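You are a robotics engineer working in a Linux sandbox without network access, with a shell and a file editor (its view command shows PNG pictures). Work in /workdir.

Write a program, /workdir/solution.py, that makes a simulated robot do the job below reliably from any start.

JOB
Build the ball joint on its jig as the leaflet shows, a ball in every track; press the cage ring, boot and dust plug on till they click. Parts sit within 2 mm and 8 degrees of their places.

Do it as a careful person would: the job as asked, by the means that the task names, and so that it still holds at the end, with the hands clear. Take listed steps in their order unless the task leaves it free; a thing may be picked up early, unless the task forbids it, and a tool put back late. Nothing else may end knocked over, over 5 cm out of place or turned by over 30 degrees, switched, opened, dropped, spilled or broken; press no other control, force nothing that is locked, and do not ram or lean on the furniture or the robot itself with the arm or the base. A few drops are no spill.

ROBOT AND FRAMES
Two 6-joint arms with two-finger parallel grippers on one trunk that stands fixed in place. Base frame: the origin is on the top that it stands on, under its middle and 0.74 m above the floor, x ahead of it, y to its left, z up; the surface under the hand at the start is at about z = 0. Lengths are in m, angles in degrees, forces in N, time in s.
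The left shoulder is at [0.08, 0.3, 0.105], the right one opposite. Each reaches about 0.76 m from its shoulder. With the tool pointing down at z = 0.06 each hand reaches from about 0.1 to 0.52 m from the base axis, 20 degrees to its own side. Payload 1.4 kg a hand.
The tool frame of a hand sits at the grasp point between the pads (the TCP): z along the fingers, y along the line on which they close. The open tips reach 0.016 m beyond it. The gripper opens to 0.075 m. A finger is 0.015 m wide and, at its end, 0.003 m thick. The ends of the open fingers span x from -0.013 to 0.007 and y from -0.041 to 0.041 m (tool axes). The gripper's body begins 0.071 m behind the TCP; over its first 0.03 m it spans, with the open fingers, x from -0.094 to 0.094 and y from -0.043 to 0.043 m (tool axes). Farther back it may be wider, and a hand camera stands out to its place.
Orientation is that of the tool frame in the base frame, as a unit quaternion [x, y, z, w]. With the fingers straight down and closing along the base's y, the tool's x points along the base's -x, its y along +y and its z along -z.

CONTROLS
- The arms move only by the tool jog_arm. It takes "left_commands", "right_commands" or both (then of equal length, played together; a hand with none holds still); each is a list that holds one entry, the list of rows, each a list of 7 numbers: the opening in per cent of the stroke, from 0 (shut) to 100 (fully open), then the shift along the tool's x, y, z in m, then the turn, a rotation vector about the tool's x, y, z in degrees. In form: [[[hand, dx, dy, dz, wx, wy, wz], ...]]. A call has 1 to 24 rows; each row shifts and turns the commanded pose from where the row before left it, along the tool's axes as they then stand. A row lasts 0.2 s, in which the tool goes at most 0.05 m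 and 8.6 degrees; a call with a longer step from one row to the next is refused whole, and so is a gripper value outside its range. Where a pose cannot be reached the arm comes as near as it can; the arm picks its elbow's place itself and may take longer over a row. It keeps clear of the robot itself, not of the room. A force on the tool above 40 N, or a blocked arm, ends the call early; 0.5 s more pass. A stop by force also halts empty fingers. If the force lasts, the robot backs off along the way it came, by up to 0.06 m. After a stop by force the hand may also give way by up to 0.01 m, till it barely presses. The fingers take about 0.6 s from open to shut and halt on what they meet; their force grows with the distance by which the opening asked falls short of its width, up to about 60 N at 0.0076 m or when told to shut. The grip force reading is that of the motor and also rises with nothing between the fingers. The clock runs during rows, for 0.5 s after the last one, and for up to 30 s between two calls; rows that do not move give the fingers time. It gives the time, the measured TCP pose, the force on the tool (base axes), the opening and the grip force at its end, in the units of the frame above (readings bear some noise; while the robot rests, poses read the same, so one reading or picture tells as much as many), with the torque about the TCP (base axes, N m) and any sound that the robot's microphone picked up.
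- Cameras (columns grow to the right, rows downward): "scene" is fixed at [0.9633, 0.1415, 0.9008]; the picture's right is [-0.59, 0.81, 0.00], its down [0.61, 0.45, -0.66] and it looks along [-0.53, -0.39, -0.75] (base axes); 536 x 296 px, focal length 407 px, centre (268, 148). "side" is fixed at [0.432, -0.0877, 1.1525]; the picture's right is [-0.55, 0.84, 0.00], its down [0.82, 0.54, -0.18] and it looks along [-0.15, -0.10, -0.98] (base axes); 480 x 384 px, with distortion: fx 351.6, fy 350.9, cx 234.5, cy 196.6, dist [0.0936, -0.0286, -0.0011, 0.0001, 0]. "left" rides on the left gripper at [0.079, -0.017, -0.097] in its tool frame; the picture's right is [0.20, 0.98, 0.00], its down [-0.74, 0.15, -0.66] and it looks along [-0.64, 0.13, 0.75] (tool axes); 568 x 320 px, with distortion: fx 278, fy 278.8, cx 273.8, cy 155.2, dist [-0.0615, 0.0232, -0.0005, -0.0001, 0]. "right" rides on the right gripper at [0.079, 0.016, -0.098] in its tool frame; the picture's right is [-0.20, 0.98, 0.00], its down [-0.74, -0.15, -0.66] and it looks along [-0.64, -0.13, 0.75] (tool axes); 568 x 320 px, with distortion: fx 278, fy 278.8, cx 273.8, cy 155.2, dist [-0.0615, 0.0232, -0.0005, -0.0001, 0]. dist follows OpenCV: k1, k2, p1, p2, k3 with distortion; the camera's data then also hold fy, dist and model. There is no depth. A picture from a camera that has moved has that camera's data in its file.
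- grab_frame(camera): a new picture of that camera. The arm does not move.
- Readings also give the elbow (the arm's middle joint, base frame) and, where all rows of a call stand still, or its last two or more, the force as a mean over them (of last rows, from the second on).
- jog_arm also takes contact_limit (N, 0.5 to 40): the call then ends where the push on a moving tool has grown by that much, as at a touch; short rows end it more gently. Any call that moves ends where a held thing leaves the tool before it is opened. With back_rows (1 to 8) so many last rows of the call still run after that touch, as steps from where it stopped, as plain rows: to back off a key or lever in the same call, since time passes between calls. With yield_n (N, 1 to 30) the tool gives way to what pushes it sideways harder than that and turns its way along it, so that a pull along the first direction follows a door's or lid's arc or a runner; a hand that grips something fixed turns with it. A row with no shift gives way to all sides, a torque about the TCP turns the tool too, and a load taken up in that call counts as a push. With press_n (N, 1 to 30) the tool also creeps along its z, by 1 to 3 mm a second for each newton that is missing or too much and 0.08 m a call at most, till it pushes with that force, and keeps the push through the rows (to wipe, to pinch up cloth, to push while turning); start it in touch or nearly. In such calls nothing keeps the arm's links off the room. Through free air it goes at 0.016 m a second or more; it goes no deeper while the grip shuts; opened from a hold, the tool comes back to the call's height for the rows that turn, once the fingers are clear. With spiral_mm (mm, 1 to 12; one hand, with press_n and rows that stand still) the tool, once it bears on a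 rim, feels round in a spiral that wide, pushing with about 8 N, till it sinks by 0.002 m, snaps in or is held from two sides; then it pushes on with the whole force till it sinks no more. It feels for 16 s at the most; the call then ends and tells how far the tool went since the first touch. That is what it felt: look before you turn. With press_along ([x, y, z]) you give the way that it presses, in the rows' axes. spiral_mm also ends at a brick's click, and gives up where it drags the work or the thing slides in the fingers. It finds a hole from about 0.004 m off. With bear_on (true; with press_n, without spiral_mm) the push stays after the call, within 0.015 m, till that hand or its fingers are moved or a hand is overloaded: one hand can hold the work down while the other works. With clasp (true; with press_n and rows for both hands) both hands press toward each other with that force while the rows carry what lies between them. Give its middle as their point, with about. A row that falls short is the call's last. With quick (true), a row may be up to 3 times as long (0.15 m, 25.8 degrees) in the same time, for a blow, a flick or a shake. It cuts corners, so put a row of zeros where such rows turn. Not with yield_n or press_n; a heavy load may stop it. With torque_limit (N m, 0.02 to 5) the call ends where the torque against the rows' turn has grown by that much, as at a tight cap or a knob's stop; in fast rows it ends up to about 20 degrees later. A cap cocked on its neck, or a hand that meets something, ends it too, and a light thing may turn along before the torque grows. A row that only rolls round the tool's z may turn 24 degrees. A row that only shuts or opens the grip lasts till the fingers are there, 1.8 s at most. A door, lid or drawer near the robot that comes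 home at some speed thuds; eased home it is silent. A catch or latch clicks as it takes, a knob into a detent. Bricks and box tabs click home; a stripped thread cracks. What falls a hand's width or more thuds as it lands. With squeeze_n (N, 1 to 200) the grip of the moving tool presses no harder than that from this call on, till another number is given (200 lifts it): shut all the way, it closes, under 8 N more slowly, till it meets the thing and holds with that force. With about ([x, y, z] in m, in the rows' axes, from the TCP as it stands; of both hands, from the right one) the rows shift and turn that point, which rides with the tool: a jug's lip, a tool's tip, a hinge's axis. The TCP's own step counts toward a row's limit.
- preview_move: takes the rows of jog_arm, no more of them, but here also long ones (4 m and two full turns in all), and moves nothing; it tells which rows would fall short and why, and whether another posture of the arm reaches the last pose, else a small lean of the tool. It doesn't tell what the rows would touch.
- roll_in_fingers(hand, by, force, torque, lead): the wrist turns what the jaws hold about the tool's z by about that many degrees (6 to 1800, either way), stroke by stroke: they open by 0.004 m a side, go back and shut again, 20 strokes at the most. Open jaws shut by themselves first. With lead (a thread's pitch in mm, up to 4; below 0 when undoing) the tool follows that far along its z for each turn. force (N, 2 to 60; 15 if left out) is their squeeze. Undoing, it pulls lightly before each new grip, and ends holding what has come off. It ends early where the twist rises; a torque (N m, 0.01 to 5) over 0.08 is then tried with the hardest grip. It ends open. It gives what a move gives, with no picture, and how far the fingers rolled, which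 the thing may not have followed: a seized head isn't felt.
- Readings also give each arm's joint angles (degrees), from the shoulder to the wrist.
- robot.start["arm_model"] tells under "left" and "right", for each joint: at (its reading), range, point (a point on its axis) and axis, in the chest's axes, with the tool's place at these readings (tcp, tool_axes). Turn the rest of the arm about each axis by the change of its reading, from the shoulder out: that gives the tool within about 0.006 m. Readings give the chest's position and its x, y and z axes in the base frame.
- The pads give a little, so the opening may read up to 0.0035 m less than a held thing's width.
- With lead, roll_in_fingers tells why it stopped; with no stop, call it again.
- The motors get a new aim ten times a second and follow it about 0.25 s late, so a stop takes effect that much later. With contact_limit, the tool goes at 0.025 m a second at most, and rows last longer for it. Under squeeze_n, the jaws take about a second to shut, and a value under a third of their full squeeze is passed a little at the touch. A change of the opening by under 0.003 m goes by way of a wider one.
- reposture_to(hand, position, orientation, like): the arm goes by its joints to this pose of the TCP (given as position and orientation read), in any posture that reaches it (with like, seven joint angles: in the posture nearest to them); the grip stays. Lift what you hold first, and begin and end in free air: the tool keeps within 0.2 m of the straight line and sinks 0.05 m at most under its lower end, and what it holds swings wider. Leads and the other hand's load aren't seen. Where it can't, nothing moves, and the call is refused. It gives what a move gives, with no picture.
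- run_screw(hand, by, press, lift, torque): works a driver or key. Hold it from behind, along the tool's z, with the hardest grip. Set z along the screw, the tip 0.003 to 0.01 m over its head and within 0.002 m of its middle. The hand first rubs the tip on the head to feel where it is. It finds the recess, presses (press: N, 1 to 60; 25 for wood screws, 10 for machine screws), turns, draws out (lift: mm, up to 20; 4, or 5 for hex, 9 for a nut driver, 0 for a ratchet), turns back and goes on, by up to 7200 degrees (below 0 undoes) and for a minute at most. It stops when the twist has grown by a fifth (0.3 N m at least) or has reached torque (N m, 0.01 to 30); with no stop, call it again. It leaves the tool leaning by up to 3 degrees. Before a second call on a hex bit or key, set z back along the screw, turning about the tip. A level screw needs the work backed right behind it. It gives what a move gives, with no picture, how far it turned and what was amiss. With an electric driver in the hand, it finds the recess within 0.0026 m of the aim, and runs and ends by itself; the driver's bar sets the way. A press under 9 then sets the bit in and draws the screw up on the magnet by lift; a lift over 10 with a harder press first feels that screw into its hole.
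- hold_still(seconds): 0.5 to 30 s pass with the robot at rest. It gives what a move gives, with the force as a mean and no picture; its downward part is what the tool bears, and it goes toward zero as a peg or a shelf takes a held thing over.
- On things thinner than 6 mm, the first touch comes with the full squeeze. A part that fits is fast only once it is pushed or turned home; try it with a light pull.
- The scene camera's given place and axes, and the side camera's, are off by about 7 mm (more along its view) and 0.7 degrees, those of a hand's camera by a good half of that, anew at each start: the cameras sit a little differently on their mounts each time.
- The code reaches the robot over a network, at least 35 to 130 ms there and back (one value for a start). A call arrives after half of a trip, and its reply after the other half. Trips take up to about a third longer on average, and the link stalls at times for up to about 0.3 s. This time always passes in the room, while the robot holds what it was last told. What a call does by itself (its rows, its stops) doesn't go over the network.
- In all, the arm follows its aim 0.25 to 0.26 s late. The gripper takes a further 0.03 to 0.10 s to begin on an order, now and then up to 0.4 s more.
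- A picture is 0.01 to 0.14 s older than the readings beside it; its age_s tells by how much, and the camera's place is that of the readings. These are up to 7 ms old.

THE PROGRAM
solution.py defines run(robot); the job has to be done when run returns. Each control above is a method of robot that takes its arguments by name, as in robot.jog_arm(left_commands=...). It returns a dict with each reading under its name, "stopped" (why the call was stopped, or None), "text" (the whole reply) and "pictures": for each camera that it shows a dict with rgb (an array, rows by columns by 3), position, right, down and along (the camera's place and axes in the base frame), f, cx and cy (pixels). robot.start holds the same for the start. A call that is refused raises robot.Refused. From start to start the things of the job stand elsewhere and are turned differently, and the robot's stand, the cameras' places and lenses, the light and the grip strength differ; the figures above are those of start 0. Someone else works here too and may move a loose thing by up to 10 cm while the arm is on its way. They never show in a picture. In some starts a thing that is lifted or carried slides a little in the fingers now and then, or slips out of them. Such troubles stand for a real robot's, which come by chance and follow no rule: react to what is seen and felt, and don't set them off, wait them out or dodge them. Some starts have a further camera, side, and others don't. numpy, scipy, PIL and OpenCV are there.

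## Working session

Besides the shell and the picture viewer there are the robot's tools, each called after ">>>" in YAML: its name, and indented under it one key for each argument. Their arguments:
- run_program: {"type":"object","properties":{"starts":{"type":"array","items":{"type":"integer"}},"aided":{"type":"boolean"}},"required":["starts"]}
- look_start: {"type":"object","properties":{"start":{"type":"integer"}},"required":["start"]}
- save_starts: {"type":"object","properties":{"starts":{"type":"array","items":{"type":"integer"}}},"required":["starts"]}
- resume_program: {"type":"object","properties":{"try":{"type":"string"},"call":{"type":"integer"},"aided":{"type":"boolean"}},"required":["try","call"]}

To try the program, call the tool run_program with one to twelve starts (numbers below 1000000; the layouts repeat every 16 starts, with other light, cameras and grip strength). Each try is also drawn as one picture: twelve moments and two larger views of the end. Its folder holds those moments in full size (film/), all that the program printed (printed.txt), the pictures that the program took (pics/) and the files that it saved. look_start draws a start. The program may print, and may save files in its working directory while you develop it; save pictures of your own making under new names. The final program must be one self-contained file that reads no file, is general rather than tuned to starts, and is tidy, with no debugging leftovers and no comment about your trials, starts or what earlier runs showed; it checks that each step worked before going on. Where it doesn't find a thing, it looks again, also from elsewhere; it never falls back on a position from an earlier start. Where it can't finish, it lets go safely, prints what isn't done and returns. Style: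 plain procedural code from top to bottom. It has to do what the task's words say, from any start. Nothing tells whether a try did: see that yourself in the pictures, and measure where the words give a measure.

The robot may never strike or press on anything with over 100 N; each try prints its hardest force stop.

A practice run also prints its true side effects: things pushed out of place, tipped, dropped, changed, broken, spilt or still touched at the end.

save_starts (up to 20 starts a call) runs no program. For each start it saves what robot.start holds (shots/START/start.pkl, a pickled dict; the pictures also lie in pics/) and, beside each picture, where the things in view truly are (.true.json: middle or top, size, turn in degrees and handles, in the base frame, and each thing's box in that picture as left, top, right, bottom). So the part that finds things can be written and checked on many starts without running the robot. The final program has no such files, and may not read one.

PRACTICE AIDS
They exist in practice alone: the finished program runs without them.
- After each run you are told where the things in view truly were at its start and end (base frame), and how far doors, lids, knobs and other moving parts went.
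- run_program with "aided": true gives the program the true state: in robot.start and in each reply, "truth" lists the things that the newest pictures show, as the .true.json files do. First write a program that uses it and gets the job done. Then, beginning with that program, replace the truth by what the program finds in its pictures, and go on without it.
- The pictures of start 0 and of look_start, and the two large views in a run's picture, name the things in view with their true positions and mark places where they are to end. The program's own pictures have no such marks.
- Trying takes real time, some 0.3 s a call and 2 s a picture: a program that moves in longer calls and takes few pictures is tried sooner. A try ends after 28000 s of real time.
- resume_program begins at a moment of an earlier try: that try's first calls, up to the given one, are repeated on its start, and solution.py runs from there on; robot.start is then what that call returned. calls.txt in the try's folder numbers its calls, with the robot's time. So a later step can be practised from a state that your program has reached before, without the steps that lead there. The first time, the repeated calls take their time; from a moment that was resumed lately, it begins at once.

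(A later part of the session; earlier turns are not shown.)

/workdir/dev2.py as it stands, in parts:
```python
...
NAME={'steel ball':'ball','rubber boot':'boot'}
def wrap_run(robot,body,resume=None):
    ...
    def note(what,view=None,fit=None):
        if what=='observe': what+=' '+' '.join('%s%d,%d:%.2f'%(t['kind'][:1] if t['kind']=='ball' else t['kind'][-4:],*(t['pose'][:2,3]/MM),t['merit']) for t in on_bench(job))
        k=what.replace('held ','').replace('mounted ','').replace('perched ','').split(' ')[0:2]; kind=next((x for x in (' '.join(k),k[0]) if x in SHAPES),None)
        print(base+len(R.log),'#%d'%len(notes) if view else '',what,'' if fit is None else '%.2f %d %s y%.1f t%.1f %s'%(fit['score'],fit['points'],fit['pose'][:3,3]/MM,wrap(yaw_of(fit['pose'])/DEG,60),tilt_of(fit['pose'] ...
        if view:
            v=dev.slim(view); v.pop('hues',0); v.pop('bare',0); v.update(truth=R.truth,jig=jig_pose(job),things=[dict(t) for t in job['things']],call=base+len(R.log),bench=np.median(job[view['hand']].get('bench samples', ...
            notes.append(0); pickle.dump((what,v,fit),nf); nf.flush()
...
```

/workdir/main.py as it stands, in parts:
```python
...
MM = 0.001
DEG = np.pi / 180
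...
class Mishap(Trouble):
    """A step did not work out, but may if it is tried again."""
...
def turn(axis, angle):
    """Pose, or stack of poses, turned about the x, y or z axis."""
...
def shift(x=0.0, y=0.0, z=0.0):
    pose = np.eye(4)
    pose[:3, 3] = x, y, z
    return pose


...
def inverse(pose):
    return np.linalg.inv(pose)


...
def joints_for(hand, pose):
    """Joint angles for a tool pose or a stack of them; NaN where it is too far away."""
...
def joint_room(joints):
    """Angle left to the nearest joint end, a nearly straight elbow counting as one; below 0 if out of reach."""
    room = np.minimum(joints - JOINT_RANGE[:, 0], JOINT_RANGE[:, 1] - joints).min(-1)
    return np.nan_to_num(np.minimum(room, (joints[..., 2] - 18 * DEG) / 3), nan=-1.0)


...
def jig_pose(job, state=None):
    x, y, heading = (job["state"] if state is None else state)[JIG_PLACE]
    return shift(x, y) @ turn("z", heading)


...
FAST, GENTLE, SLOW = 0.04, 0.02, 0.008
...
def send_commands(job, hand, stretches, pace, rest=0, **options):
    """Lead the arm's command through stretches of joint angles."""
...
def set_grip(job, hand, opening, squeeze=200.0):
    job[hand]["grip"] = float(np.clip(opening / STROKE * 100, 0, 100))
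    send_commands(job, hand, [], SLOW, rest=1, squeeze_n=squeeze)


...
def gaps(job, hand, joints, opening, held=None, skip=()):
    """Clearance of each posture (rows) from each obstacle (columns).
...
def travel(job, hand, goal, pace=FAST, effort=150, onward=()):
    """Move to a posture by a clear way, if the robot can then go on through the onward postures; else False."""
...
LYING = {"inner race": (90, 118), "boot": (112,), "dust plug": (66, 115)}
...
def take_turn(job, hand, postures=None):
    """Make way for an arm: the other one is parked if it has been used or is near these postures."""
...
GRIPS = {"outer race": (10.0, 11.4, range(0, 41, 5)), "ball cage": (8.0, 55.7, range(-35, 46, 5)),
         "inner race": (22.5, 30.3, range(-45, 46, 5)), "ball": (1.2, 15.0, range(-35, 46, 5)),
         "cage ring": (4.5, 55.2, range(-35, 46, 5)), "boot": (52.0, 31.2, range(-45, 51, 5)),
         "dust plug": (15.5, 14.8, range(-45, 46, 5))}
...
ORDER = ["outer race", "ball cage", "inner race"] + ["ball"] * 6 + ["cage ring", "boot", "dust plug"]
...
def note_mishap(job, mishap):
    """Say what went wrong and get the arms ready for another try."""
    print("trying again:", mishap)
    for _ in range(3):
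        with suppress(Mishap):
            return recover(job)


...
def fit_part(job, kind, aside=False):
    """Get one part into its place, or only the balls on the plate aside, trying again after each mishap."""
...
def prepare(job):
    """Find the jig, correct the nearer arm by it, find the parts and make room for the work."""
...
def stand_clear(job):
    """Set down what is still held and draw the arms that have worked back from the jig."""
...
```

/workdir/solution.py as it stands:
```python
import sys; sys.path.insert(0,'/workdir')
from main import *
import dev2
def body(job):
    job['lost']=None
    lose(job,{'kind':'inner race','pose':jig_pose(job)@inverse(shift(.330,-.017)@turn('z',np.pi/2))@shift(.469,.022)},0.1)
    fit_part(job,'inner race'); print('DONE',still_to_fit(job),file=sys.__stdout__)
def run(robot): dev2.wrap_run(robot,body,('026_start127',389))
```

```bash
cd /workdir && cat > tmp/sol_drop.py <<'EOF'
import sys; sys.path.insert(0,'/workdir')
from main import *
import main as M, dev2
real_carry=M.carry
def body(job):
    rng=np.random.default_rng(int(abs(job['robot'].start['left_position'][0])*1e6+abs(job['robot'].start['right_position'][2])*1e5))
    def carry(job,hand,seat,height,lowest):
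        thing=job[hand]['held']; kind=thing['kind']
        if kind in job.setdefault('dropped',[]) or kind=='ball' or lowest==0.0: return real_carry(job,hand,seat,height,lowest)
        job['dropped'].append(kind); take_turn(job,hand)
        for _ in range(300):
            mode=job.get('mode',rng.random()); 
            if mode<0.6: r,tilt=rng.uniform(0.0,0.095),0.0
            else: r,tilt=rng.uniform(.1,.16),(rng.uniform(55,85) if kind in LYING else rng.uniform(0,20))*DEG
            job['mode']=mode
            a,b=rng.uniform(0,7,2); off=shift(r*np.cos(a),r*np.sin(a))
            pose=jig_pose(job)@seat@off@shift(z=(height+0.005 if r<0.1 else 0.075))@turn('z',b)@turn('x',tilt)@turn('z',-b)
            goal=joints_for(hand,pose@inverse(thing['in_tool']))
            if joint_room(goal)>3*DEG and gaps(job,hand,goal[None],job[hand]['opening'],thing).min()>0.004 and travel(job,hand,goal,GENTLE,effort=10): break
        job.pop('mode')
        print('DROP',kind,'r %.0f tilt %.0f at'%(r/MM,tilt/DEG),pose[:3,3]/MM)
        set_grip(job,hand,GRIPS[kind][1]*MM+8*MM); send_commands(job,hand,[],SLOW,rest=2); set_grip(job,hand,0.0)
        job['snap']('drop '+kind)
        raise Mishap('FAKE slip')
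    M.carry=carry
    prepare(job)
    for kind in [k for k in ORDER if k!='ball']:
        job['snap'](kind)
        try: fit_part(job,kind)
        finally:
            T=[t for t in job['robot'].truth if dev2.NAME.get(t['name'],t['name'])==kind]; print('RESULT',kind,T)
    job['snap']('end'); stand_clear(job); print('DONE'); print('DONE',file=sys.__stdout__)
def run(robot): dev2.wrap_run(robot,body)
EOF
cp tmp/sol_drop.py solution.py; sed -i "s/k=what.replace('held ','')/k=what.replace('fallen ','').replace('held ','')/" dev2.py
```

```text
(no output)
```

>>> run_program:
  starts: [1,3,5,7,9,10,12,13]
  aided: true

```text
start 1: the program ran to its end; ended at 1182 s after 843 calls; force stops 0; side effects: none; picture: runs/030_start1/film.png
truly, at the start (base frame, m): outer race middle [0.197, -0.002, 0.013], turned 140.0 degrees; ball cage middle [0.339, -0.053, 0.009], turned -164.0 degrees; inner race middle [0.441, -0.232, 0.017], turned -17.0 degrees; steel ball middle [0.44, -0.448, 0.008], turned 44.0 degrees; steel ball middle [0.369, -0.268, 0.008], turned -80.0 degrees; steel ball middle [0.241, -0.352, 0.008], turned 172.0 degrees; steel ball middle [0.35, -0.487, 0.008], turned -80.0 degrees; steel ball middle [0.393, -0.138, 0.008], turned 104.0 degrees; steel ball middle [0.194, -0.212, 0.008], turned -97.0 degrees; cage ring middle [0.469, -0.124, 0.006], turned -161.0 degrees; rubber boot middle [0.578, -0.293, 0.035], turned 130.0 degrees; dust plug middle [0.142, 0.058, 0.015], turned 128.0 degrees; ball holder middle [0.444, -0.355, 0.005], turned -45.0 degrees; stepped jaw middle [0.556, -0.461, 0.012], turned -41.0 degrees; stepped jaw middle [0.598, -0.418, 0.012], turned -51.0 degrees; stepped jaw middle [0.638,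 -0.378, 0.012], turned -42.0 degrees
truly, at the end (base frame, m): outer race middle [0.292, -0.174, 0.033], turned 75.0 degrees; ball cage middle [0.292, -0.175, 0.034], turned -107.0 degrees; inner race middle [0.292, -0.175, 0.042], turned -45.0 degrees; steel ball middle [0.38, -0.286, 0.008], turned 153.0 degrees; steel ball middle [0.241, -0.352, 0.008], turned 172.0 degrees; steel ball middle [0.35, -0.487, 0.008], turned -80.0 degrees; steel ball middle [0.441, -0.03, 0.008], turned -168.0 degrees; steel ball middle [0.454, -0.451, 0.008], turned -112.0 degrees; cage ring middle [0.292, -0.175, 0.05], turned 89.0 degrees; rubber boot middle [0.292, -0.174, 0.074], turned 160.0 degrees; dust plug middle [0.44, -0.146, 0.015], turned -93.0 degrees; leaflet middle [0.538, 0.02, 0.133], turned -45.0 degrees; ball holder middle [0.444, -0.355, 0.005], turned -45.0 degrees; leaflet middle [-0.108, 0.528, 0.133], turned -45.0 degrees; stepped jaw middle [0.638, -0.378, 0.012], turned -42.0 degrees; stepped jaw middle [0.598, -0.418, 0.012], turned -51.0 degrees
n approach
    thing, (hand, grasp, spot) = choose_thing(job, kind, aside)
                                 ~~~~~~~~~~~~^^^^^^^^^^^^^^^^^^
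  File "/workdir/main.py", line 1979, in choose_thing
    raise Trouble("no %s was found within reach" % kind)
main.Trouble: no dust plug was found within reach

start 3: the program ran to its end; ended at 537 s after 334 calls; force stops 0; side effects: none; picture: runs/030_start3/film.png
truly, at the start (base frame, m): outer race middle [0.121, 0.047, 0.013], turned 48.0 degrees; ball cage middle [-0.064, 0.092, 0.009], turned -119.0 degrees; inner race middle [0.051, 0.144, 0.017], turned -156.0 degrees; steel ball middle [0.493, 0.284, 0.008], turned 49.0 degrees; steel ball middle [0.187, 0.352, 0.008], turned 60.0 degrees; steel ball middle [0.433, 0.264, 0.008], turned 171.0 degrees; steel ball middle [0.269, 0.28, 0.008], turned 63.0 degrees; steel ball middle [0.491, 0.385, 0.008], turned -134.0 degrees; steel ball middle [0.334, 0.2, 0.008], turned 139.0 degrees; cage ring middle [0.284, 0.138, 0.006], turned -86.0 degrees; rubber boot middle [0.224, 0.442, 0.035], turned -84.0 degrees; dust plug middle [0.119, 0.389, 0.015], turned -60.0 degrees; ball holder middle [0.355, 0.373, 0.005], turned 45.0 degrees; stepped jaw middle [0.461, 0.485, 0.012], turned 49.0 degrees; stepped jaw middle [0.418, 0.527, 0.012], turned 39.0 degrees; stepped jaw middle [0.378, 0.567, 0.012], turned 48.0 degrees
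truly, at the end (base frame, m): outer race middle [0.175, 0.221, 0.033], turned -75.0 degrees; ball cage middle [0.175, 0.22, 0.047], turned 102.0 degrees; inner race middle [0.051, 0.144, 0.017], turned -156.0 degrees; steel ball middle [0.493, 0.284, 0.008], turned 49.0 degrees; steel ball middle [0.187, 0.352, 0.008], turned 60.0 degrees; steel ball middle [0.433, 0.264, 0.008], turned 171.0 degrees; steel ball middle [0.269, 0.28, 0.008], turned 63.0 degrees; steel ball middle [0.491, 0.385, 0.008], turned -134.0 degrees; steel ball middle [0.334, 0.2, 0.008], turned 139.0 degrees; cage ring middle [0.284, 0.138, 0.006], turned -86.0 degrees; rubber boot middle [0.277, 0.493, 0.035], turned -84.0 degrees; dust plug middle [0.119, 0.389, 0.015], turned -60.0 degrees; stepped jaw middle [0.378, 0.567, 0.012], turned 48.0 degrees; leaflet middle [0.014, 0.514, 0.133], turned 50.0 degrees; stepped jaw middle [0.418, 0.527, 0.012], turned 39.0 degrees; ball holder middle [0.355, 0.373, 0.005], turned 45.0 degrees
n approach
    thing, (hand, grasp, spot) = choose_thing(job, kind, aside)
                                 ~~~~~~~~~~~~^^^^^^^^^^^^^^^^^^
  File "/workdir/main.py", line 1979, in choose_thing
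    raise Trouble("no %s was found within reach" % kind)
main.Trouble: no ball cage was found within reach

start 5: the program ran to its end; ended at 753 s after 612 calls; force stops 0; side effects: bj ball0 on the floor; picture: runs/030_start5/film.png
truly, at the start (base frame, m): outer race middle [0.397, 0.558, 0.013], turned -77.0 degrees; ball cage middle [0.188, 0.124, 0.009], turned 29.0 degrees; inner race middle [0.288, 0.402, 0.017], turned 172.0 degrees; steel ball middle [0.371, 0.116, 0.008], turned 30.0 degrees; steel ball middle [0.387, 0.231, 0.008], turned 133.0 degrees; steel ball middle [0.109, 0.022, 0.008], turned 80.0 degrees; cage ring middle [0.404, 0.302, 0.006], turned -19.0 degrees; rubber boot middle [0.415, 0.021, 0.035], turned 118.0 degrees; dust plug middle [0.201, 0.228, 0.015], turned 42.0 degrees; stepped jaw middle [0.383, -0.119, 0.012], turned -87.0 degrees; stepped jaw middle [0.327, -0.119, 0.012], turned -96.0 degrees; leaflet middle [0.617, -0.4, 0.133], turned -90.0 degrees; leaflet middle [0.612, 0.18, 0.133], turned -92.0 degrees; stepped jaw middle [0.267, -0.119, 0.012], turned -86.0 degrees; probe cradle middle [0.408, -0.552, 0.018], turned -87.0 degrees; probe cradle middle [0.353, -0.552, 0.018], turned -95.0 degrees
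truly, at the end (base frame, m): outer race middle [0.283, 0.27, 0.033], turned -90.0 degrees; ball cage middle [0.283, 0.27, 0.034], turned 28.0 degrees; inner race middle [0.283, 0.27, 0.042], turned 150.0 degrees; steel ball middle [0.387, 0.231, 0.008], turned 133.0 degrees; steel ball middle [0.109, 0.022, 0.008], turned 80.0 degrees; cage ring middle [0.283, 0.27, 0.05], turned -20.0 degrees; rubber boot middle [0.283, 0.27, 0.074], turned 132.0 degrees; dust plug middle [0.283, 0.27, 0.113], turned -164.0 degrees; setting ring middle [0.266, -0.57, 0.013], turned 180.0 degrees; probe cradle middle [0.353, -0.552, 0.018], turned -95.0 degrees; probe cradle middle [0.408, -0.552, 0.018], turned -87.0 degrees; roller middle [0.128, 0.712, 0.016], turned -90.0 degrees; gauge probe middle [0.293, -0.684, 0.018], turned -90.0 degrees; probe rest middle [0.293, -0.682, 0.011], turned -90.0 degrees; probe cradle middle [0.41, -0.632, 0.018], turned -84.0 degrees; roller middle [0.128, 0.745, 0.016], turned -90.0 degrees
DONE

start 7: the program ran to its end; ended at 786 s after 487 calls; force stops 0; side effects: none; picture: runs/030_start7/film.png
truly, at the start (base frame, m): outer race middle [0.258, 0.452, 0.013], turned -5.0 degrees; ball cage middle [0.38, 0.516, 0.009], turned -9.0 degrees; inner race middle [0.404, 0.344, 0.017], turned 54.0 degrees; steel ball middle [0.449, 0.264, 0.008], turned -4.0 degrees; steel ball middle [0.418, 0.208, 0.008], turned 44.0 degrees; steel ball middle [0.138, 0.19, 0.008], turned -116.0 degrees; steel ball middle [0.191, 0.128, 0.008], turned -89.0 degrees; steel ball middle [0.257, 0.369, 0.008], turned 18.0 degrees; steel ball middle [0.146, -0.018, 0.008], turned 13.0 degrees; cage ring middle [0.13,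 0.103, 0.006], turned 173.0 degrees; rubber boot middle [0.411, 0.018, 0.035], turned 155.0 degrees; dust plug middle [0.165, 0.242, 0.015], turned -37.0 degrees; stepped jaw middle [0.383, -0.119, 0.012], turned -87.0 degrees; stepped jaw middle [0.327, -0.119, 0.012], turned -96.0 degrees; leaflet middle [0.617, -0.4, 0.133], turned -90.0 degrees; leaflet middle [0.596, 0.145, 0.133], turned -93.0 degrees
truly, at the end (base frame, m): outer race middle [0.283, 0.27, 0.033], turned -30.0 degrees; ball cage middle [0.283, 0.27, 0.034], turned -90.0 degrees; inner race middle [0.283, 0.27, 0.042], turned -31.0 degrees; steel ball middle [0.449, 0.264, 0.008], turned -4.0 degrees; steel ball middle [0.418, 0.208, 0.008], turned 44.0 degrees; steel ball middle [0.138, 0.19, 0.008], turned -116.0 degrees; steel ball middle [0.191, 0.128, 0.008], turned -89.0 degrees; steel ball middle [0.257, 0.369, 0.008], turned 18.0 degrees; steel ball middle [0.146, -0.018, 0.008], turned 13.0 degrees; cage ring middle [0.13, 0.103, 0.006], turned 173.0 degrees; rubber boot middle [0.411, 0.018, 0.035], turned 155.0 degrees; dust plug middle [0.165, 0.242, 0.015], turned -37.0 degrees; roller middle [0.128, 0.712, 0.016], turned -90.0 degrees; roller middle [0.128, 0.745, 0.016], turned -90.0 degrees; setting ring middle [0.266, -0.57, 0.013], turned 180.0 degrees; roller middle [0.128, 0.778, 0.016], turned -90.0 degrees
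 approach
    thing, (hand, grasp, spot) = choose_thing(job, kind, aside)
                                 ~~~~~~~~~~~~^^^^^^^^^^^^^^^^^^
  File "/workdir/main.py", line 1979, in choose_thing
    raise Trouble("no %s was found within reach" % kind)
main.Trouble: no inner race was found within reach

start 9: the program ran to its end; ended at 332 s after 233 calls; force stops 0; side effects: none; picture: runs/030_start9/film.png
truly, at the start (base frame, m): outer race middle [0.353, 0.367, 0.013], turned 141.0 degrees; ball cage middle [0.211, 0.038, 0.009], turned 168.0 degrees; inner race middle [0.165, 0.448, 0.017], turned -77.0 degrees; steel ball middle [0.133, 0.03, 0.008], turned 136.0 degrees; steel ball middle [0.322, 0.036, 0.008], turned 42.0 degrees; steel ball middle [0.233, 0.282, 0.008], turned 93.0 degrees; steel ball middle [0.183, -0.106, 0.008], turned 89.0 degrees; steel ball middle [0.45, 0.237, 0.008], turned 177.0 degrees; steel ball middle [0.178, 0.16, 0.008], turned 72.0 degrees; cage ring middle [0.377, 0.204, 0.006], turned -33.0 degrees; rubber boot middle [0.456, 0.011, 0.035], turned -78.0 degrees; dust plug middle [0.155, 0.209, 0.015], turned -74.0 degrees; stepped jaw middle [0.383, -0.219, 0.012], turned -87.0 degrees; stepped jaw middle [0.327, -0.219, 0.012], turned -96.0 degrees; stepped jaw middle [0.267, -0.219, 0.012], turned -86.0 degrees; leaflet middle [0.629, 0.141, 0.133], turned -91.0 degrees
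truly, at the end (base frame, m): outer race middle [0.298, 0.161, 0.036], turned 73.0 degrees; ball cage middle [0.211, 0.038, 0.009], turned 168.0 degrees; inner race middle [0.165, 0.448, 0.017], turned -77.0 degrees; steel ball middle [0.133, 0.03, 0.008], turned 136.0 degrees; steel ball middle [0.322, 0.036, 0.008], turned 42.0 degrees; steel ball middle [0.233, 0.282, 0.008], turned 93.0 degrees; steel ball middle [0.183, -0.106, 0.008], turned 89.0 degrees; steel ball middle [0.45, 0.237, 0.008], turned 177.0 degrees; steel ball middle [0.178, 0.16, 0.008], turned 72.0 degrees; cage ring middle [0.377, 0.204, 0.006], turned -33.0 degrees; rubber boot middle [0.456, 0.011, 0.035], turned -78.0 degrees; dust plug middle [0.155, 0.209, 0.015], turned -74.0 degrees; thumb nut middle [0.253, 0.645, 0.007], turned -180.0 degrees; thumb nut middle [0.253, 0.715, 0.007], turned -180.0 degrees; roller middle [0.128, 0.612, 0.016], turned -90.0 degrees; roller middle [0.128, 0.645, 0.016], turned -90.0 degrees
 approach
    thing, (hand, grasp, spot) = choose_thing(job, kind, aside)
                                 ~~~~~~~~~~~~^^^^^^^^^^^^^^^^^^
  File "/workdir/main.py", line 1979, in choose_thing
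    raise Trouble("no %s was found within reach" % kind)
main.Trouble: no outer race was found within reach

start 10: the program ran to its end; ended at 672 s after 415 calls; force stops 0; side effects: none; picture: runs/030_start10/film.png
truly, at the start (base frame, m): outer race middle [0.118, 0.072, 0.013], turned -47.0 degrees; ball cage middle [0.387, 0.195, 0.009], turned 6.0 degrees; inner race middle [0.199, 0.203, 0.017], turned -150.0 degrees; steel ball middle [0.228, -0.255, 0.008], turned 176.0 degrees; steel ball middle [0.521, -0.24, 0.008], turned -145.0 degrees; steel ball middle [0.105, -0.055, 0.008], turned -165.0 degrees; steel ball middle [0.481, -0.268, 0.008], turned 83.0 degrees; steel ball middle [0.298, 0.183, 0.008], turned -136.0 degrees; steel ball middle [0.26, 0.175, 0.008], turned 93.0 degrees; cage ring middle [0.409, 0.104, 0.006], turned 34.0 degrees; rubber boot middle [0.415, -0.153, 0.035], turned -1.0 degrees; dust plug middle [0.211, 0.331, 0.015], turned 68.0 degrees; stepped jaw middle [0.383, -0.319, 0.012], turned -87.0 degrees; stepped jaw middle [0.327, -0.319, 0.012], turned -96.0 degrees; stepped jaw middle [0.267, -0.319, 0.012], turned -86.0 degrees; ball holder middle [0.263, -0.165, 0.005], turned -90.0 degrees
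truly, at the end (base frame, m): outer race middle [0.283, 0.07, 0.033], turned -30.0 degrees; ball cage middle [0.282, 0.07, 0.034], turned 150.0 degrees; inner race middle [0.476, -0.006, 0.023], turned -143.0 degrees; steel ball middle [0.228, -0.255, 0.008], turned 176.0 degrees; steel ball middle [0.521, -0.24, 0.008], turned -145.0 degrees; steel ball middle [0.105, -0.055, 0.008], turned -165.0 degrees; steel ball middle [0.481, -0.268, 0.008], turned 83.0 degrees; steel ball middle [0.298, 0.183, 0.008], turned -136.0 degrees; steel ball middle [0.26, 0.175, 0.008], turned 93.0 degrees; cage ring middle [0.409, 0.104, 0.006], turned 34.0 degrees; rubber boot middle [0.415, -0.153, 0.035], turned -1.0 degrees; dust plug middle [0.211, 0.331, 0.015], turned 68.0 degrees; ball holder middle [0.263, -0.165, 0.005], turned -90.0 degrees; stepped jaw middle [0.267, -0.319, 0.012], turned -86.0 degrees; stepped jaw middle [0.327, -0.319, 0.012], turned -96.0 degrees; stepped jaw middle [0.383, -0.319, 0.012], turned -87.0 degrees
 approach
    thing, (hand, grasp, spot) = choose_thing(job, kind, aside)
                                 ~~~~~~~~~~~~^^^^^^^^^^^^^^^^^^
  File "/workdir/main.py", line 1979, in choose_thing
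    raise Trouble("no %s was found within reach" % kind)
main.Trouble: no inner race was found within reach

start 12: the program ran to its end; ended at 601 s after 484 calls; force stops 0; side effects: none; picture: runs/030_start12/film.png
truly, at the start (base frame, m): outer race middle [0.128, 0.127, 0.013], turned 28.0 degrees; ball cage middle [0.253, -0.059, 0.009], turned -137.0 degrees; inner race middle [0.256, 0.258, 0.017], turned -108.0 degrees; steel ball middle [0.484, -0.216, 0.008], turned -36.0 degrees; steel ball middle [0.124, -0.053, 0.018], turned -145.0 degrees; steel ball middle [0.319, -0.119, 0.008], turned 149.0 degrees; steel ball middle [0.379, -0.146, 0.008], turned 155.0 degrees; steel ball middle [0.429, -0.079, 0.008], turned -3.0 degrees; steel ball middle [0.434, 0.046, 0.008], turned 67.0 degrees; cage ring middle [0.366, -0.01, 0.006], turned -161.0 degrees; rubber boot middle [0.294, -0.207, 0.035], turned 172.0 degrees; dust plug middle [0.339, 0.171, 0.015], turned -106.0 degrees; stepped jaw middle [0.383, -0.319, 0.012], turned -87.0 degrees; stepped jaw middle [0.327, -0.319, 0.012], turned -96.0 degrees; stepped jaw middle [0.267, -0.319, 0.012], turned -86.0 degrees; leaflet middle [0.567, 0.117, 0.133], turned -88.0 degrees
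truly, at the end (base frame, m): outer race middle [0.283, 0.07, 0.033], turned 30.0 degrees; ball cage middle [0.283, 0.07, 0.034], turned -30.0 degrees; inner race middle [0.283, 0.07, 0.042], turned 150.0 degrees; steel ball middle [0.57, -0.269, 0.008], turned -32.0 degrees; steel ball middle [0.124, -0.053, 0.018], turned -145.0 degrees; steel ball middle [0.319, -0.119, 0.008], turned 149.0 degrees; steel ball middle [0.379, -0.146, 0.008], turned 155.0 degrees; steel ball middle [0.429, -0.079, 0.008], turned -3.0 degrees; steel ball middle [0.408, -0.366, 0.008], turned 178.0 degrees; cage ring middle [0.283, 0.07, 0.05], turned 105.0 degrees; rubber boot middle [0.283, 0.07, 0.074], turned -158.0 degrees; dust plug middle [0.283, 0.07, 0.113], turned 170.0 degrees; roller middle [0.128, 0.512, 0.016], turned -90.0 degrees; roller middle [0.128, 0.545, 0.016], turned -90.0 degrees; roller middle [0.128, 0.578, 0.016], turned -90.0 degrees; roller rest middle [0.128, 0.578, 0.01], turned -90.0 degrees
DONE

start 13: the program ran to its end; ended at 504 s after 312 calls; force stops 0; side effects: none; picture: runs/030_start13/film.png
truly, at the start (base frame, m): outer race middle [0.348, 0.329, 0.013], turned 178.0 degrees; ball cage middle [0.313, 0.472, 0.009], turned -137.0 degrees; inner race middle [0.252, 0.028, 0.017], turned -123.0 degrees; steel ball middle [0.103, 0.022, 0.008], turned -21.0 degrees; steel ball middle [0.154, -0.018, 0.008], turned -43.0 degrees; steel ball middle [0.07, -0.042, 0.008], turned 152.0 degrees; steel ball middle [0.451, -0.125, 0.008], turned -31.0 degrees; steel ball middle [0.344, -0.002, 0.008], turned -94.0 degrees; steel ball middle [0.335, 0.066, 0.008], turned -74.0 degrees; cage ring middle [0.225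, 0.308, 0.006], turned 9.0 degrees; rubber boot middle [0.142, 0.14, 0.035], turned -8.0 degrees; dust plug middle [0.154, 0.354, 0.015], turned -115.0 degrees; stepped jaw middle [0.383, -0.219, 0.012], turned -87.0 degrees; stepped jaw middle [0.327, -0.219, 0.012], turned -96.0 degrees; stepped jaw middle [0.267, -0.219, 0.012], turned -86.0 degrees; leaflet middle [0.585, 0.177, 0.133], turned -80.0 degrees
truly, at the end (base frame, m): outer race middle [0.283, 0.17, 0.033], turned -90.0 degrees; ball cage middle [0.284, 0.306, 0.009], turned -79.0 degrees; inner race middle [0.252, 0.028, 0.017], turned -123.0 degrees; steel ball middle [0.103, 0.022, 0.008], turned -21.0 degrees; steel ball middle [0.154, -0.018, 0.008], turned -43.0 degrees; steel ball middle [0.07, -0.042, 0.008], turned 152.0 degrees; steel ball middle [0.451, -0.125, 0.008], turned -31.0 degrees; steel ball middle [0.344, -0.002, 0.008], turned -94.0 degrees; steel ball middle [0.332, 0.057, 0.008], turned 44.0 degrees; cage ring middle [0.225, 0.308, 0.006], turned 9.0 degrees; rubber boot middle [0.142, 0.14, 0.035], turned -8.0 degrees; dust plug middle [0.154, 0.354, 0.015], turned -115.0 degrees; setting ring middle [0.266, -0.67, 0.013], turned 180.0 degrees; roller middle [0.128, 0.612, 0.016], turned -90.0 degrees; stepped jaw middle [0.267, -0.219, 0.012], turned -86.0 degrees; probe cradle middle [0.353, -0.652, 0.018], turned -95.0 degrees
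n approach
    thing, (hand, grasp, spot) = choose_thing(job, kind, aside)
                                 ~~~~~~~~~~~~^^^^^^^^^^^^^^^^^^
  File "/workdir/main.py", line 1979, in choose_thing
    raise Trouble("no %s was found within reach" % kind)
main.Trouble: no ball cage was found within reach
```

```bash
cd /workdir; for s in 1 3 5 7 9 10 12 13; do echo "== $s"; grep -E "DROP|RESULT|trying|not in its|SNAP.*(drop|fail)" runs/030_start$s/out.txt | grep -v "FAKE" | sed -E "s/'name': '[a-z ]*', //; s/'size': \[[^]]*\], //; s/, 'foot_top_z.*//; s/ clock.*//; s/trying again: //" | cut -c1-110 | uniq -c | awk '{c=$1; $1=""; printf "%s%s |", $0, (c>1?" x"c:"")} /RESULT/{print ""}' ; echo; done
```

```text
== 1
 DROP outer race r 28 tilt 0 at [ 308.69 -149.3 63. ] | SNAP 46 drop outer race | the outer race is not in its place | the outer race is not where it was seen x3 | the right hand has come down on something x3 | RESULT outer race [{'centre': [0.292, -0.175, 0.033], 'yaw': 75.0, 'tilt': 0 |
 DROP ball cage r 76 tilt 0 at [ 360.22 -206.53 63. ] | SNAP 250 drop ball cage | the ball cage is not in its place | the ball cage is not where it was seen x2 | the ball cage does not go in | RESULT ball cage [{'centre': [0.292, -0.174, 0.034], 'yaw': -105.0, 'tilt': 0 |
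 DROP inner race r 8 tilt 0 at [ 286.92 -174.74 63. ] | SNAP 408 drop inner race | the inner race is not in its place | RESULT inner race [{'centre': [0.292, -0.175, 0.042], 'yaw': -45.0, 'tilt': 0 |
 DROP cage ring r 127 tilt 16 at [ 170.8 -202.54 75. ] | SNAP 435 drop cage ring | the cage ring is not in its place | RESULT cage ring [{'centre': [0.292, -0.174, 0.05], 'yaw': 89.0, 'tilt': 0 |
 DROP boot r 137 tilt 72 at [ 303.78 -307.17 75. ] | SNAP 523 drop boot | the boot is not in its place | RESULT boot [{'centre': [0.292, -0.174, 0.074], 'yaw': 160.0, 'tilt': 0 |
 DROP dust plug r 105 tilt 56 at [ 397.12 -150.24 75. ] | SNAP 596 drop dust plug | the dust plug is not in its place | the dust plug is not where it was seen x6 | RESULT dust plug [{'centre': [0.44, -0.146, 0.015], 'yaw': -93.0, 'tilt': 180 |
 SNAP 843 fail |
== 3
 DROP outer race r 38 tilt 0 at [192.06 244.89 63. ] | SNAP 47 drop outer race | the outer race is not in its place | RESULT outer race [{'centre': [0.175, 0.221, 0.033], 'yaw': -75.0, 'tilt': 0 |
 DROP ball cage r 6 tilt 0 at [164.1 218.23 63. ] | SNAP 116 drop ball cage | the ball cage is not in its place | the ball cage is not where it was seen x4 | RESULT ball cage [{'centre': [0.175, 0.22, 0.047], 'yaw': 102.0, 'tilt': 24 |
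 SNAP 334 fail |
== 5
 DROP outer race r 101 tilt 15 at [178.3 268.12 75. ] | SNAP 54 drop outer race | the outer race is not in its place | RESULT outer race [{'centre': [0.283, 0.27, 0.033], 'yaw': -90.0, 'tilt': 0 |
 DROP ball cage r 110 tilt 8 at [216.42 369.95 75. ] | SNAP 127 drop ball cage | the ball cage is not in its place | RESULT ball cage [{'centre': [0.284, 0.27, 0.034], 'yaw': 30.0, 'tilt': 0 |
 DROP inner race r 2 tilt 0 at [279.5 281.29 63. ] | SNAP 177 drop inner race | the inner race is not in its place | RESULT inner race [{'centre': [0.283, 0.27, 0.042], 'yaw': 150.0, 'tilt': 0 |
 DROP cage ring r 121 tilt 12 at [395.15 313.1 75. ] | SNAP 199 drop cage ring | the cage ring is not in its place | RESULT cage ring [{'centre': [0.283, 0.27, 0.05], 'yaw': -20.0, 'tilt': 0 |
 DROP boot r 50 tilt 0 at [312.58 316.39 75. ] | SNAP 250 drop boot | the boot is not in its place | RESULT boot [{'centre': [0.283, 0.27, 0.074], 'yaw': 132.0, 'tilt': 0 |
 the dust plug is not where it was seen | DROP dust plug r 30 tilt 0 at [263.54 254.55 125. ] | SNAP 362 drop dust plug | the dust plug is not in its place | the dust plug is not where it was seen | RESULT dust plug [{'centre': [0.283, 0.27, 0.113], 'yaw': -164.0, 'tilt': 0 |

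== 7
 DROP outer race r 24 tilt 0 at [264.87 256.22 63. ] | SNAP 62 drop outer race | the outer race is not in its place | the outer race is not where it was seen x3 | RESULT outer race [{'centre': [0.283, 0.27, 0.033], 'yaw': -30.0, 'tilt': 0 |
 DROP ball cage r 3 tilt 0 at [280.74 280.92 63. ] | SNAP 253 drop ball cage | the ball cage is not in its place | RESULT ball cage [{'centre': [0.283, 0.27, 0.034], 'yaw': -90.0, 'tilt': 0 |
 DROP inner race r 3 tilt 0 at [280.89 277.17 63. ] | SNAP 320 drop inner race | the inner race is not in its place | RESULT inner race [{'centre': [0.283, 0.27, 0.042], 'yaw': -31.0, 'tilt': 0 |
 SNAP 487 fail |
== 9
 DROP outer race r 4 tilt 0 at [280.39 162.86 63. ] | SNAP 47 drop outer race | the outer race is not in its place | RESULT outer race [{'centre': [0.298, 0.161, 0.036], 'yaw': 73.0, 'tilt': 9 |
 SNAP 233 fail |
== 10
 DROP outer race r 117 tilt 4 at [253.46 -39.54 75. ] | SNAP 63 drop outer race | the outer race is not in its place | RESULT outer race [{'centre': [0.283, 0.07, 0.033], 'yaw': -30.0, 'tilt': 0 |
 DROP ball cage r 64 tilt 0 at [279.09 9.01 63. ] | SNAP 118 drop ball cage | the ball cage is not in its place | RESULT ball cage [{'centre': [0.282, 0.07, 0.034], 'yaw': 150.0, 'tilt': 0 |
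 DROP inner race r 112 tilt 70 at [263.58 -41.37 75. ] | SNAP 246 drop inner race | the inner race is not in its place | the inner race is not where it was seen | RESULT inner race [{'centre': [0.476, -0.006, 0.023], 'yaw': -143.0, 'tilt': 90 |
 SNAP 415 fail |
== 12
 DROP outer race r 110 tilt 13 at [383.69 80.3 75. ] | SNAP 53 drop outer race | the outer race is not in its place | RESULT outer race [{'centre': [0.283, 0.07, 0.033], 'yaw': 30.0, 'tilt': 0 |
 DROP ball cage r 141 tilt 10 at [180.4 175.29 75. ] | SNAP 112 drop ball cage | the ball cage is not in its place | RESULT ball cage [{'centre': [0.283, 0.07, 0.034], 'yaw': -30.0, 'tilt': 0 |
 the inner race is not where it was seen | DROP inner race r 41 tilt 0 at [309.62 49.47 63. ] | SNAP 178 drop inner race | the inner race is not in its place | RESULT inner race [{'centre': [0.283, 0.07, 0.042], 'yaw': 150.0, 'tilt': 0 |
 DROP cage ring r 56 tilt 0 at [269.44 128.44 73. ] | SNAP 286 drop cage ring | the cage ring is not in its place | RESULT cage ring [{'centre': [0.283, 0.07, 0.05], 'yaw': 105.0, 'tilt': 0 |
 DROP boot r 155 tilt 64 at [327.49 218.54 75. ] | SNAP 358 drop boot | the boot is not in its place | RESULT boot [{'centre': [0.283, 0.07, 0.074], 'yaw': -158.0, 'tilt': 0 |
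 DROP dust plug r 88 tilt 0 at [342.94 13.76 125. ] | SNAP 422 drop dust plug | the dust plug is not in its place | RESULT dust plug [{'centre': [0.283, 0.07, 0.113], 'yaw': 170.0, 'tilt': 0 |

== 13
 the outer race is not where it was seen | DROP outer race r 131 tilt 11 at [336.69 45.2 75. ] | SNAP 61 drop outer race | the outer race is not in its place | RESULT outer race [{'centre': [0.283, 0.17, 0.033], 'yaw': -90.0, 'tilt': 0 |
 DROP ball cage r 73 tilt 0 at [324.84 235.53 63. ] | SNAP 121 drop ball cage | the ball cage is not in its place | the right arm fell short | the ball cage is not where it was seen | RESULT ball cage [{'centre': [0.284, 0.306, 0.009], 'yaw': -79.0, 'tilt': 180 |
 SNAP 312 fail |
```

```bash
cd /workdir; ls; wc -l src/*.py main.py; cat build.sh; cat solution.py
```

```text
__pycache__
build.sh
dev.py
dev2.py
ed.py
ex_lib.py
ex_vis.py
final.py
fit_arm.py
fit_fing.py
fit_fing0.py
fit_jig.py
fit_jig2.py
fit_parts.py
kin0.py
lg.py
lint.py
main.py
montage.py
pics
runs
seatstat.py
shots
show.py
showb.py
slips.py
sm.py
solution.py
src
start0
t_ball0.py
t_ball1.py
t_ball2.py
t_ball3.py
t_ball4.py
t_ball5.py
t_ball6.py
t_bare.py
t_blue.py
t_bundle0.py
t_bundle0b.py
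t_bundle1.py
t_bundle2.py
t_calib.py
t_chart.py
t_collect.py
t_data.py
t_dbg.py
t_fall0.py
t_fall1.py
t_fine0.py
t_fine1.py
t_fine2.py
t_fine3.py
t_fine4.py
t_fine5.py
t_fine6.py
t_fine7.py
t_fine8.py
t_gauge.py
t_gauge2.py
t_grip.py
t_label.py
t_lay2.py
t_layout.py
t_mem.py
t_parts.py
t_parts2.py
t_plan.py
t_pocket0.py
t_pocket1.py
t_pocket2.py
t_pocket3.py
t_probe.py
t_probe2.py
t_rec.py
t_shape.py
t_shape_boot.py
t_shape_inner.py
t_shape_rest.py
t_slide.py
t_stiff.py
t_views.py
tmp
   103 src/p01_head.py
    82 src/p02_kin.py
   161 src/p03_shapes.py
   247 src/p04_vision.py
   128 src/p05_calib.py
   168 src/p06_motion.py
   174 src/p07_plan.py
   212 src/p08_jig.py
   384 src/p09_survey.py
   164 src/p10_grasp.py
   244 src/p11_take.py
   288 src/p12_place.py
   123 src/p13_job.py
  2478 main.py
  4956 total
#!/bin/bash
cd /workdir; cat src/p[0-9]*.py | sed -e :a -e '/^\n*$/{$d;N;ba' -e '}' > main.py; python3 -c "import ast;ast.parse(open('/workdir/main.py').read())"
import sys; sys.path.insert(0,'/workdir')
from main import *
import main as M, dev2
real_carry=M.carry
def body(job):
    rng=np.random.default_rng(int(abs(job['robot'].start['left_position'][0])*1e6+abs(job['robot'].start['right_position'][2])*1e5))
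    def carry(job,hand,seat,height,lowest):
        thing=job[hand]['held']; kind=thing['kind']
        if kind in job.setdefault('dropped',[]) or kind=='ball' or lowest==0.0: return real_carry(job,hand,seat,height,lowest)
        job['dropped'].append(kind); take_turn(job,hand)
        for _ in range(300):
            mode=job.get('mode',rng.random()); 
            if mode<0.6: r,tilt=rng.uniform(0.0,0.095),0.0
            else: r,tilt=rng.uniform(.1,.16),(rng.uniform(55,85) if kind in LYING else rng.uniform(0,20))*DEG
            job['mode']=mode
            a,b=rng.uniform(0,7,2); off=shift(r*np.cos(a),r*np.sin(a))
            pose=jig_pose(job)@seat@off@shift(z=(height+0.005 if r<0.1 else 0.075))@turn('z',b)@turn('x',tilt)@turn('z',-b)
            goal=joints_for(hand,pose@inverse(thing['in_tool']))
            if joint_room(goal)>3*DEG and gaps(job,hand,goal[None],job[hand]['opening'],thing).min()>0.004 and travel(job,hand,goal,GENTLE,effort=10): break
        job.pop('mode')
        print('DROP',kind,'r %.0f tilt %.0f at'%(r/MM,tilt/DEG),pose[:3,3]/MM)
        set_grip(job,hand,GRIPS[kind][1]*MM+8*MM); send_commands(job,hand,[],SLOW,rest=2); set_grip(job,hand,0.0)
        job['snap']('drop '+kind)
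        raise Mishap('FAKE slip')
    M.carry=carry
    prepare(job)
    for kind in [k for k in ORDER if k!='ball']:
        job['snap'](kind)
        try: fit_part(job,kind)
        finally:
            T=[t for t in job['robot'].truth if dev2.NAME.get(t['name'],t['name'])==kind]; print('RESULT',kind,T)
    job['snap']('end'); stand_clear(job); print('DONE'); print('DONE',file=sys.__stdout__)
def run(robot): dev2.wrap_run(robot,body)
```

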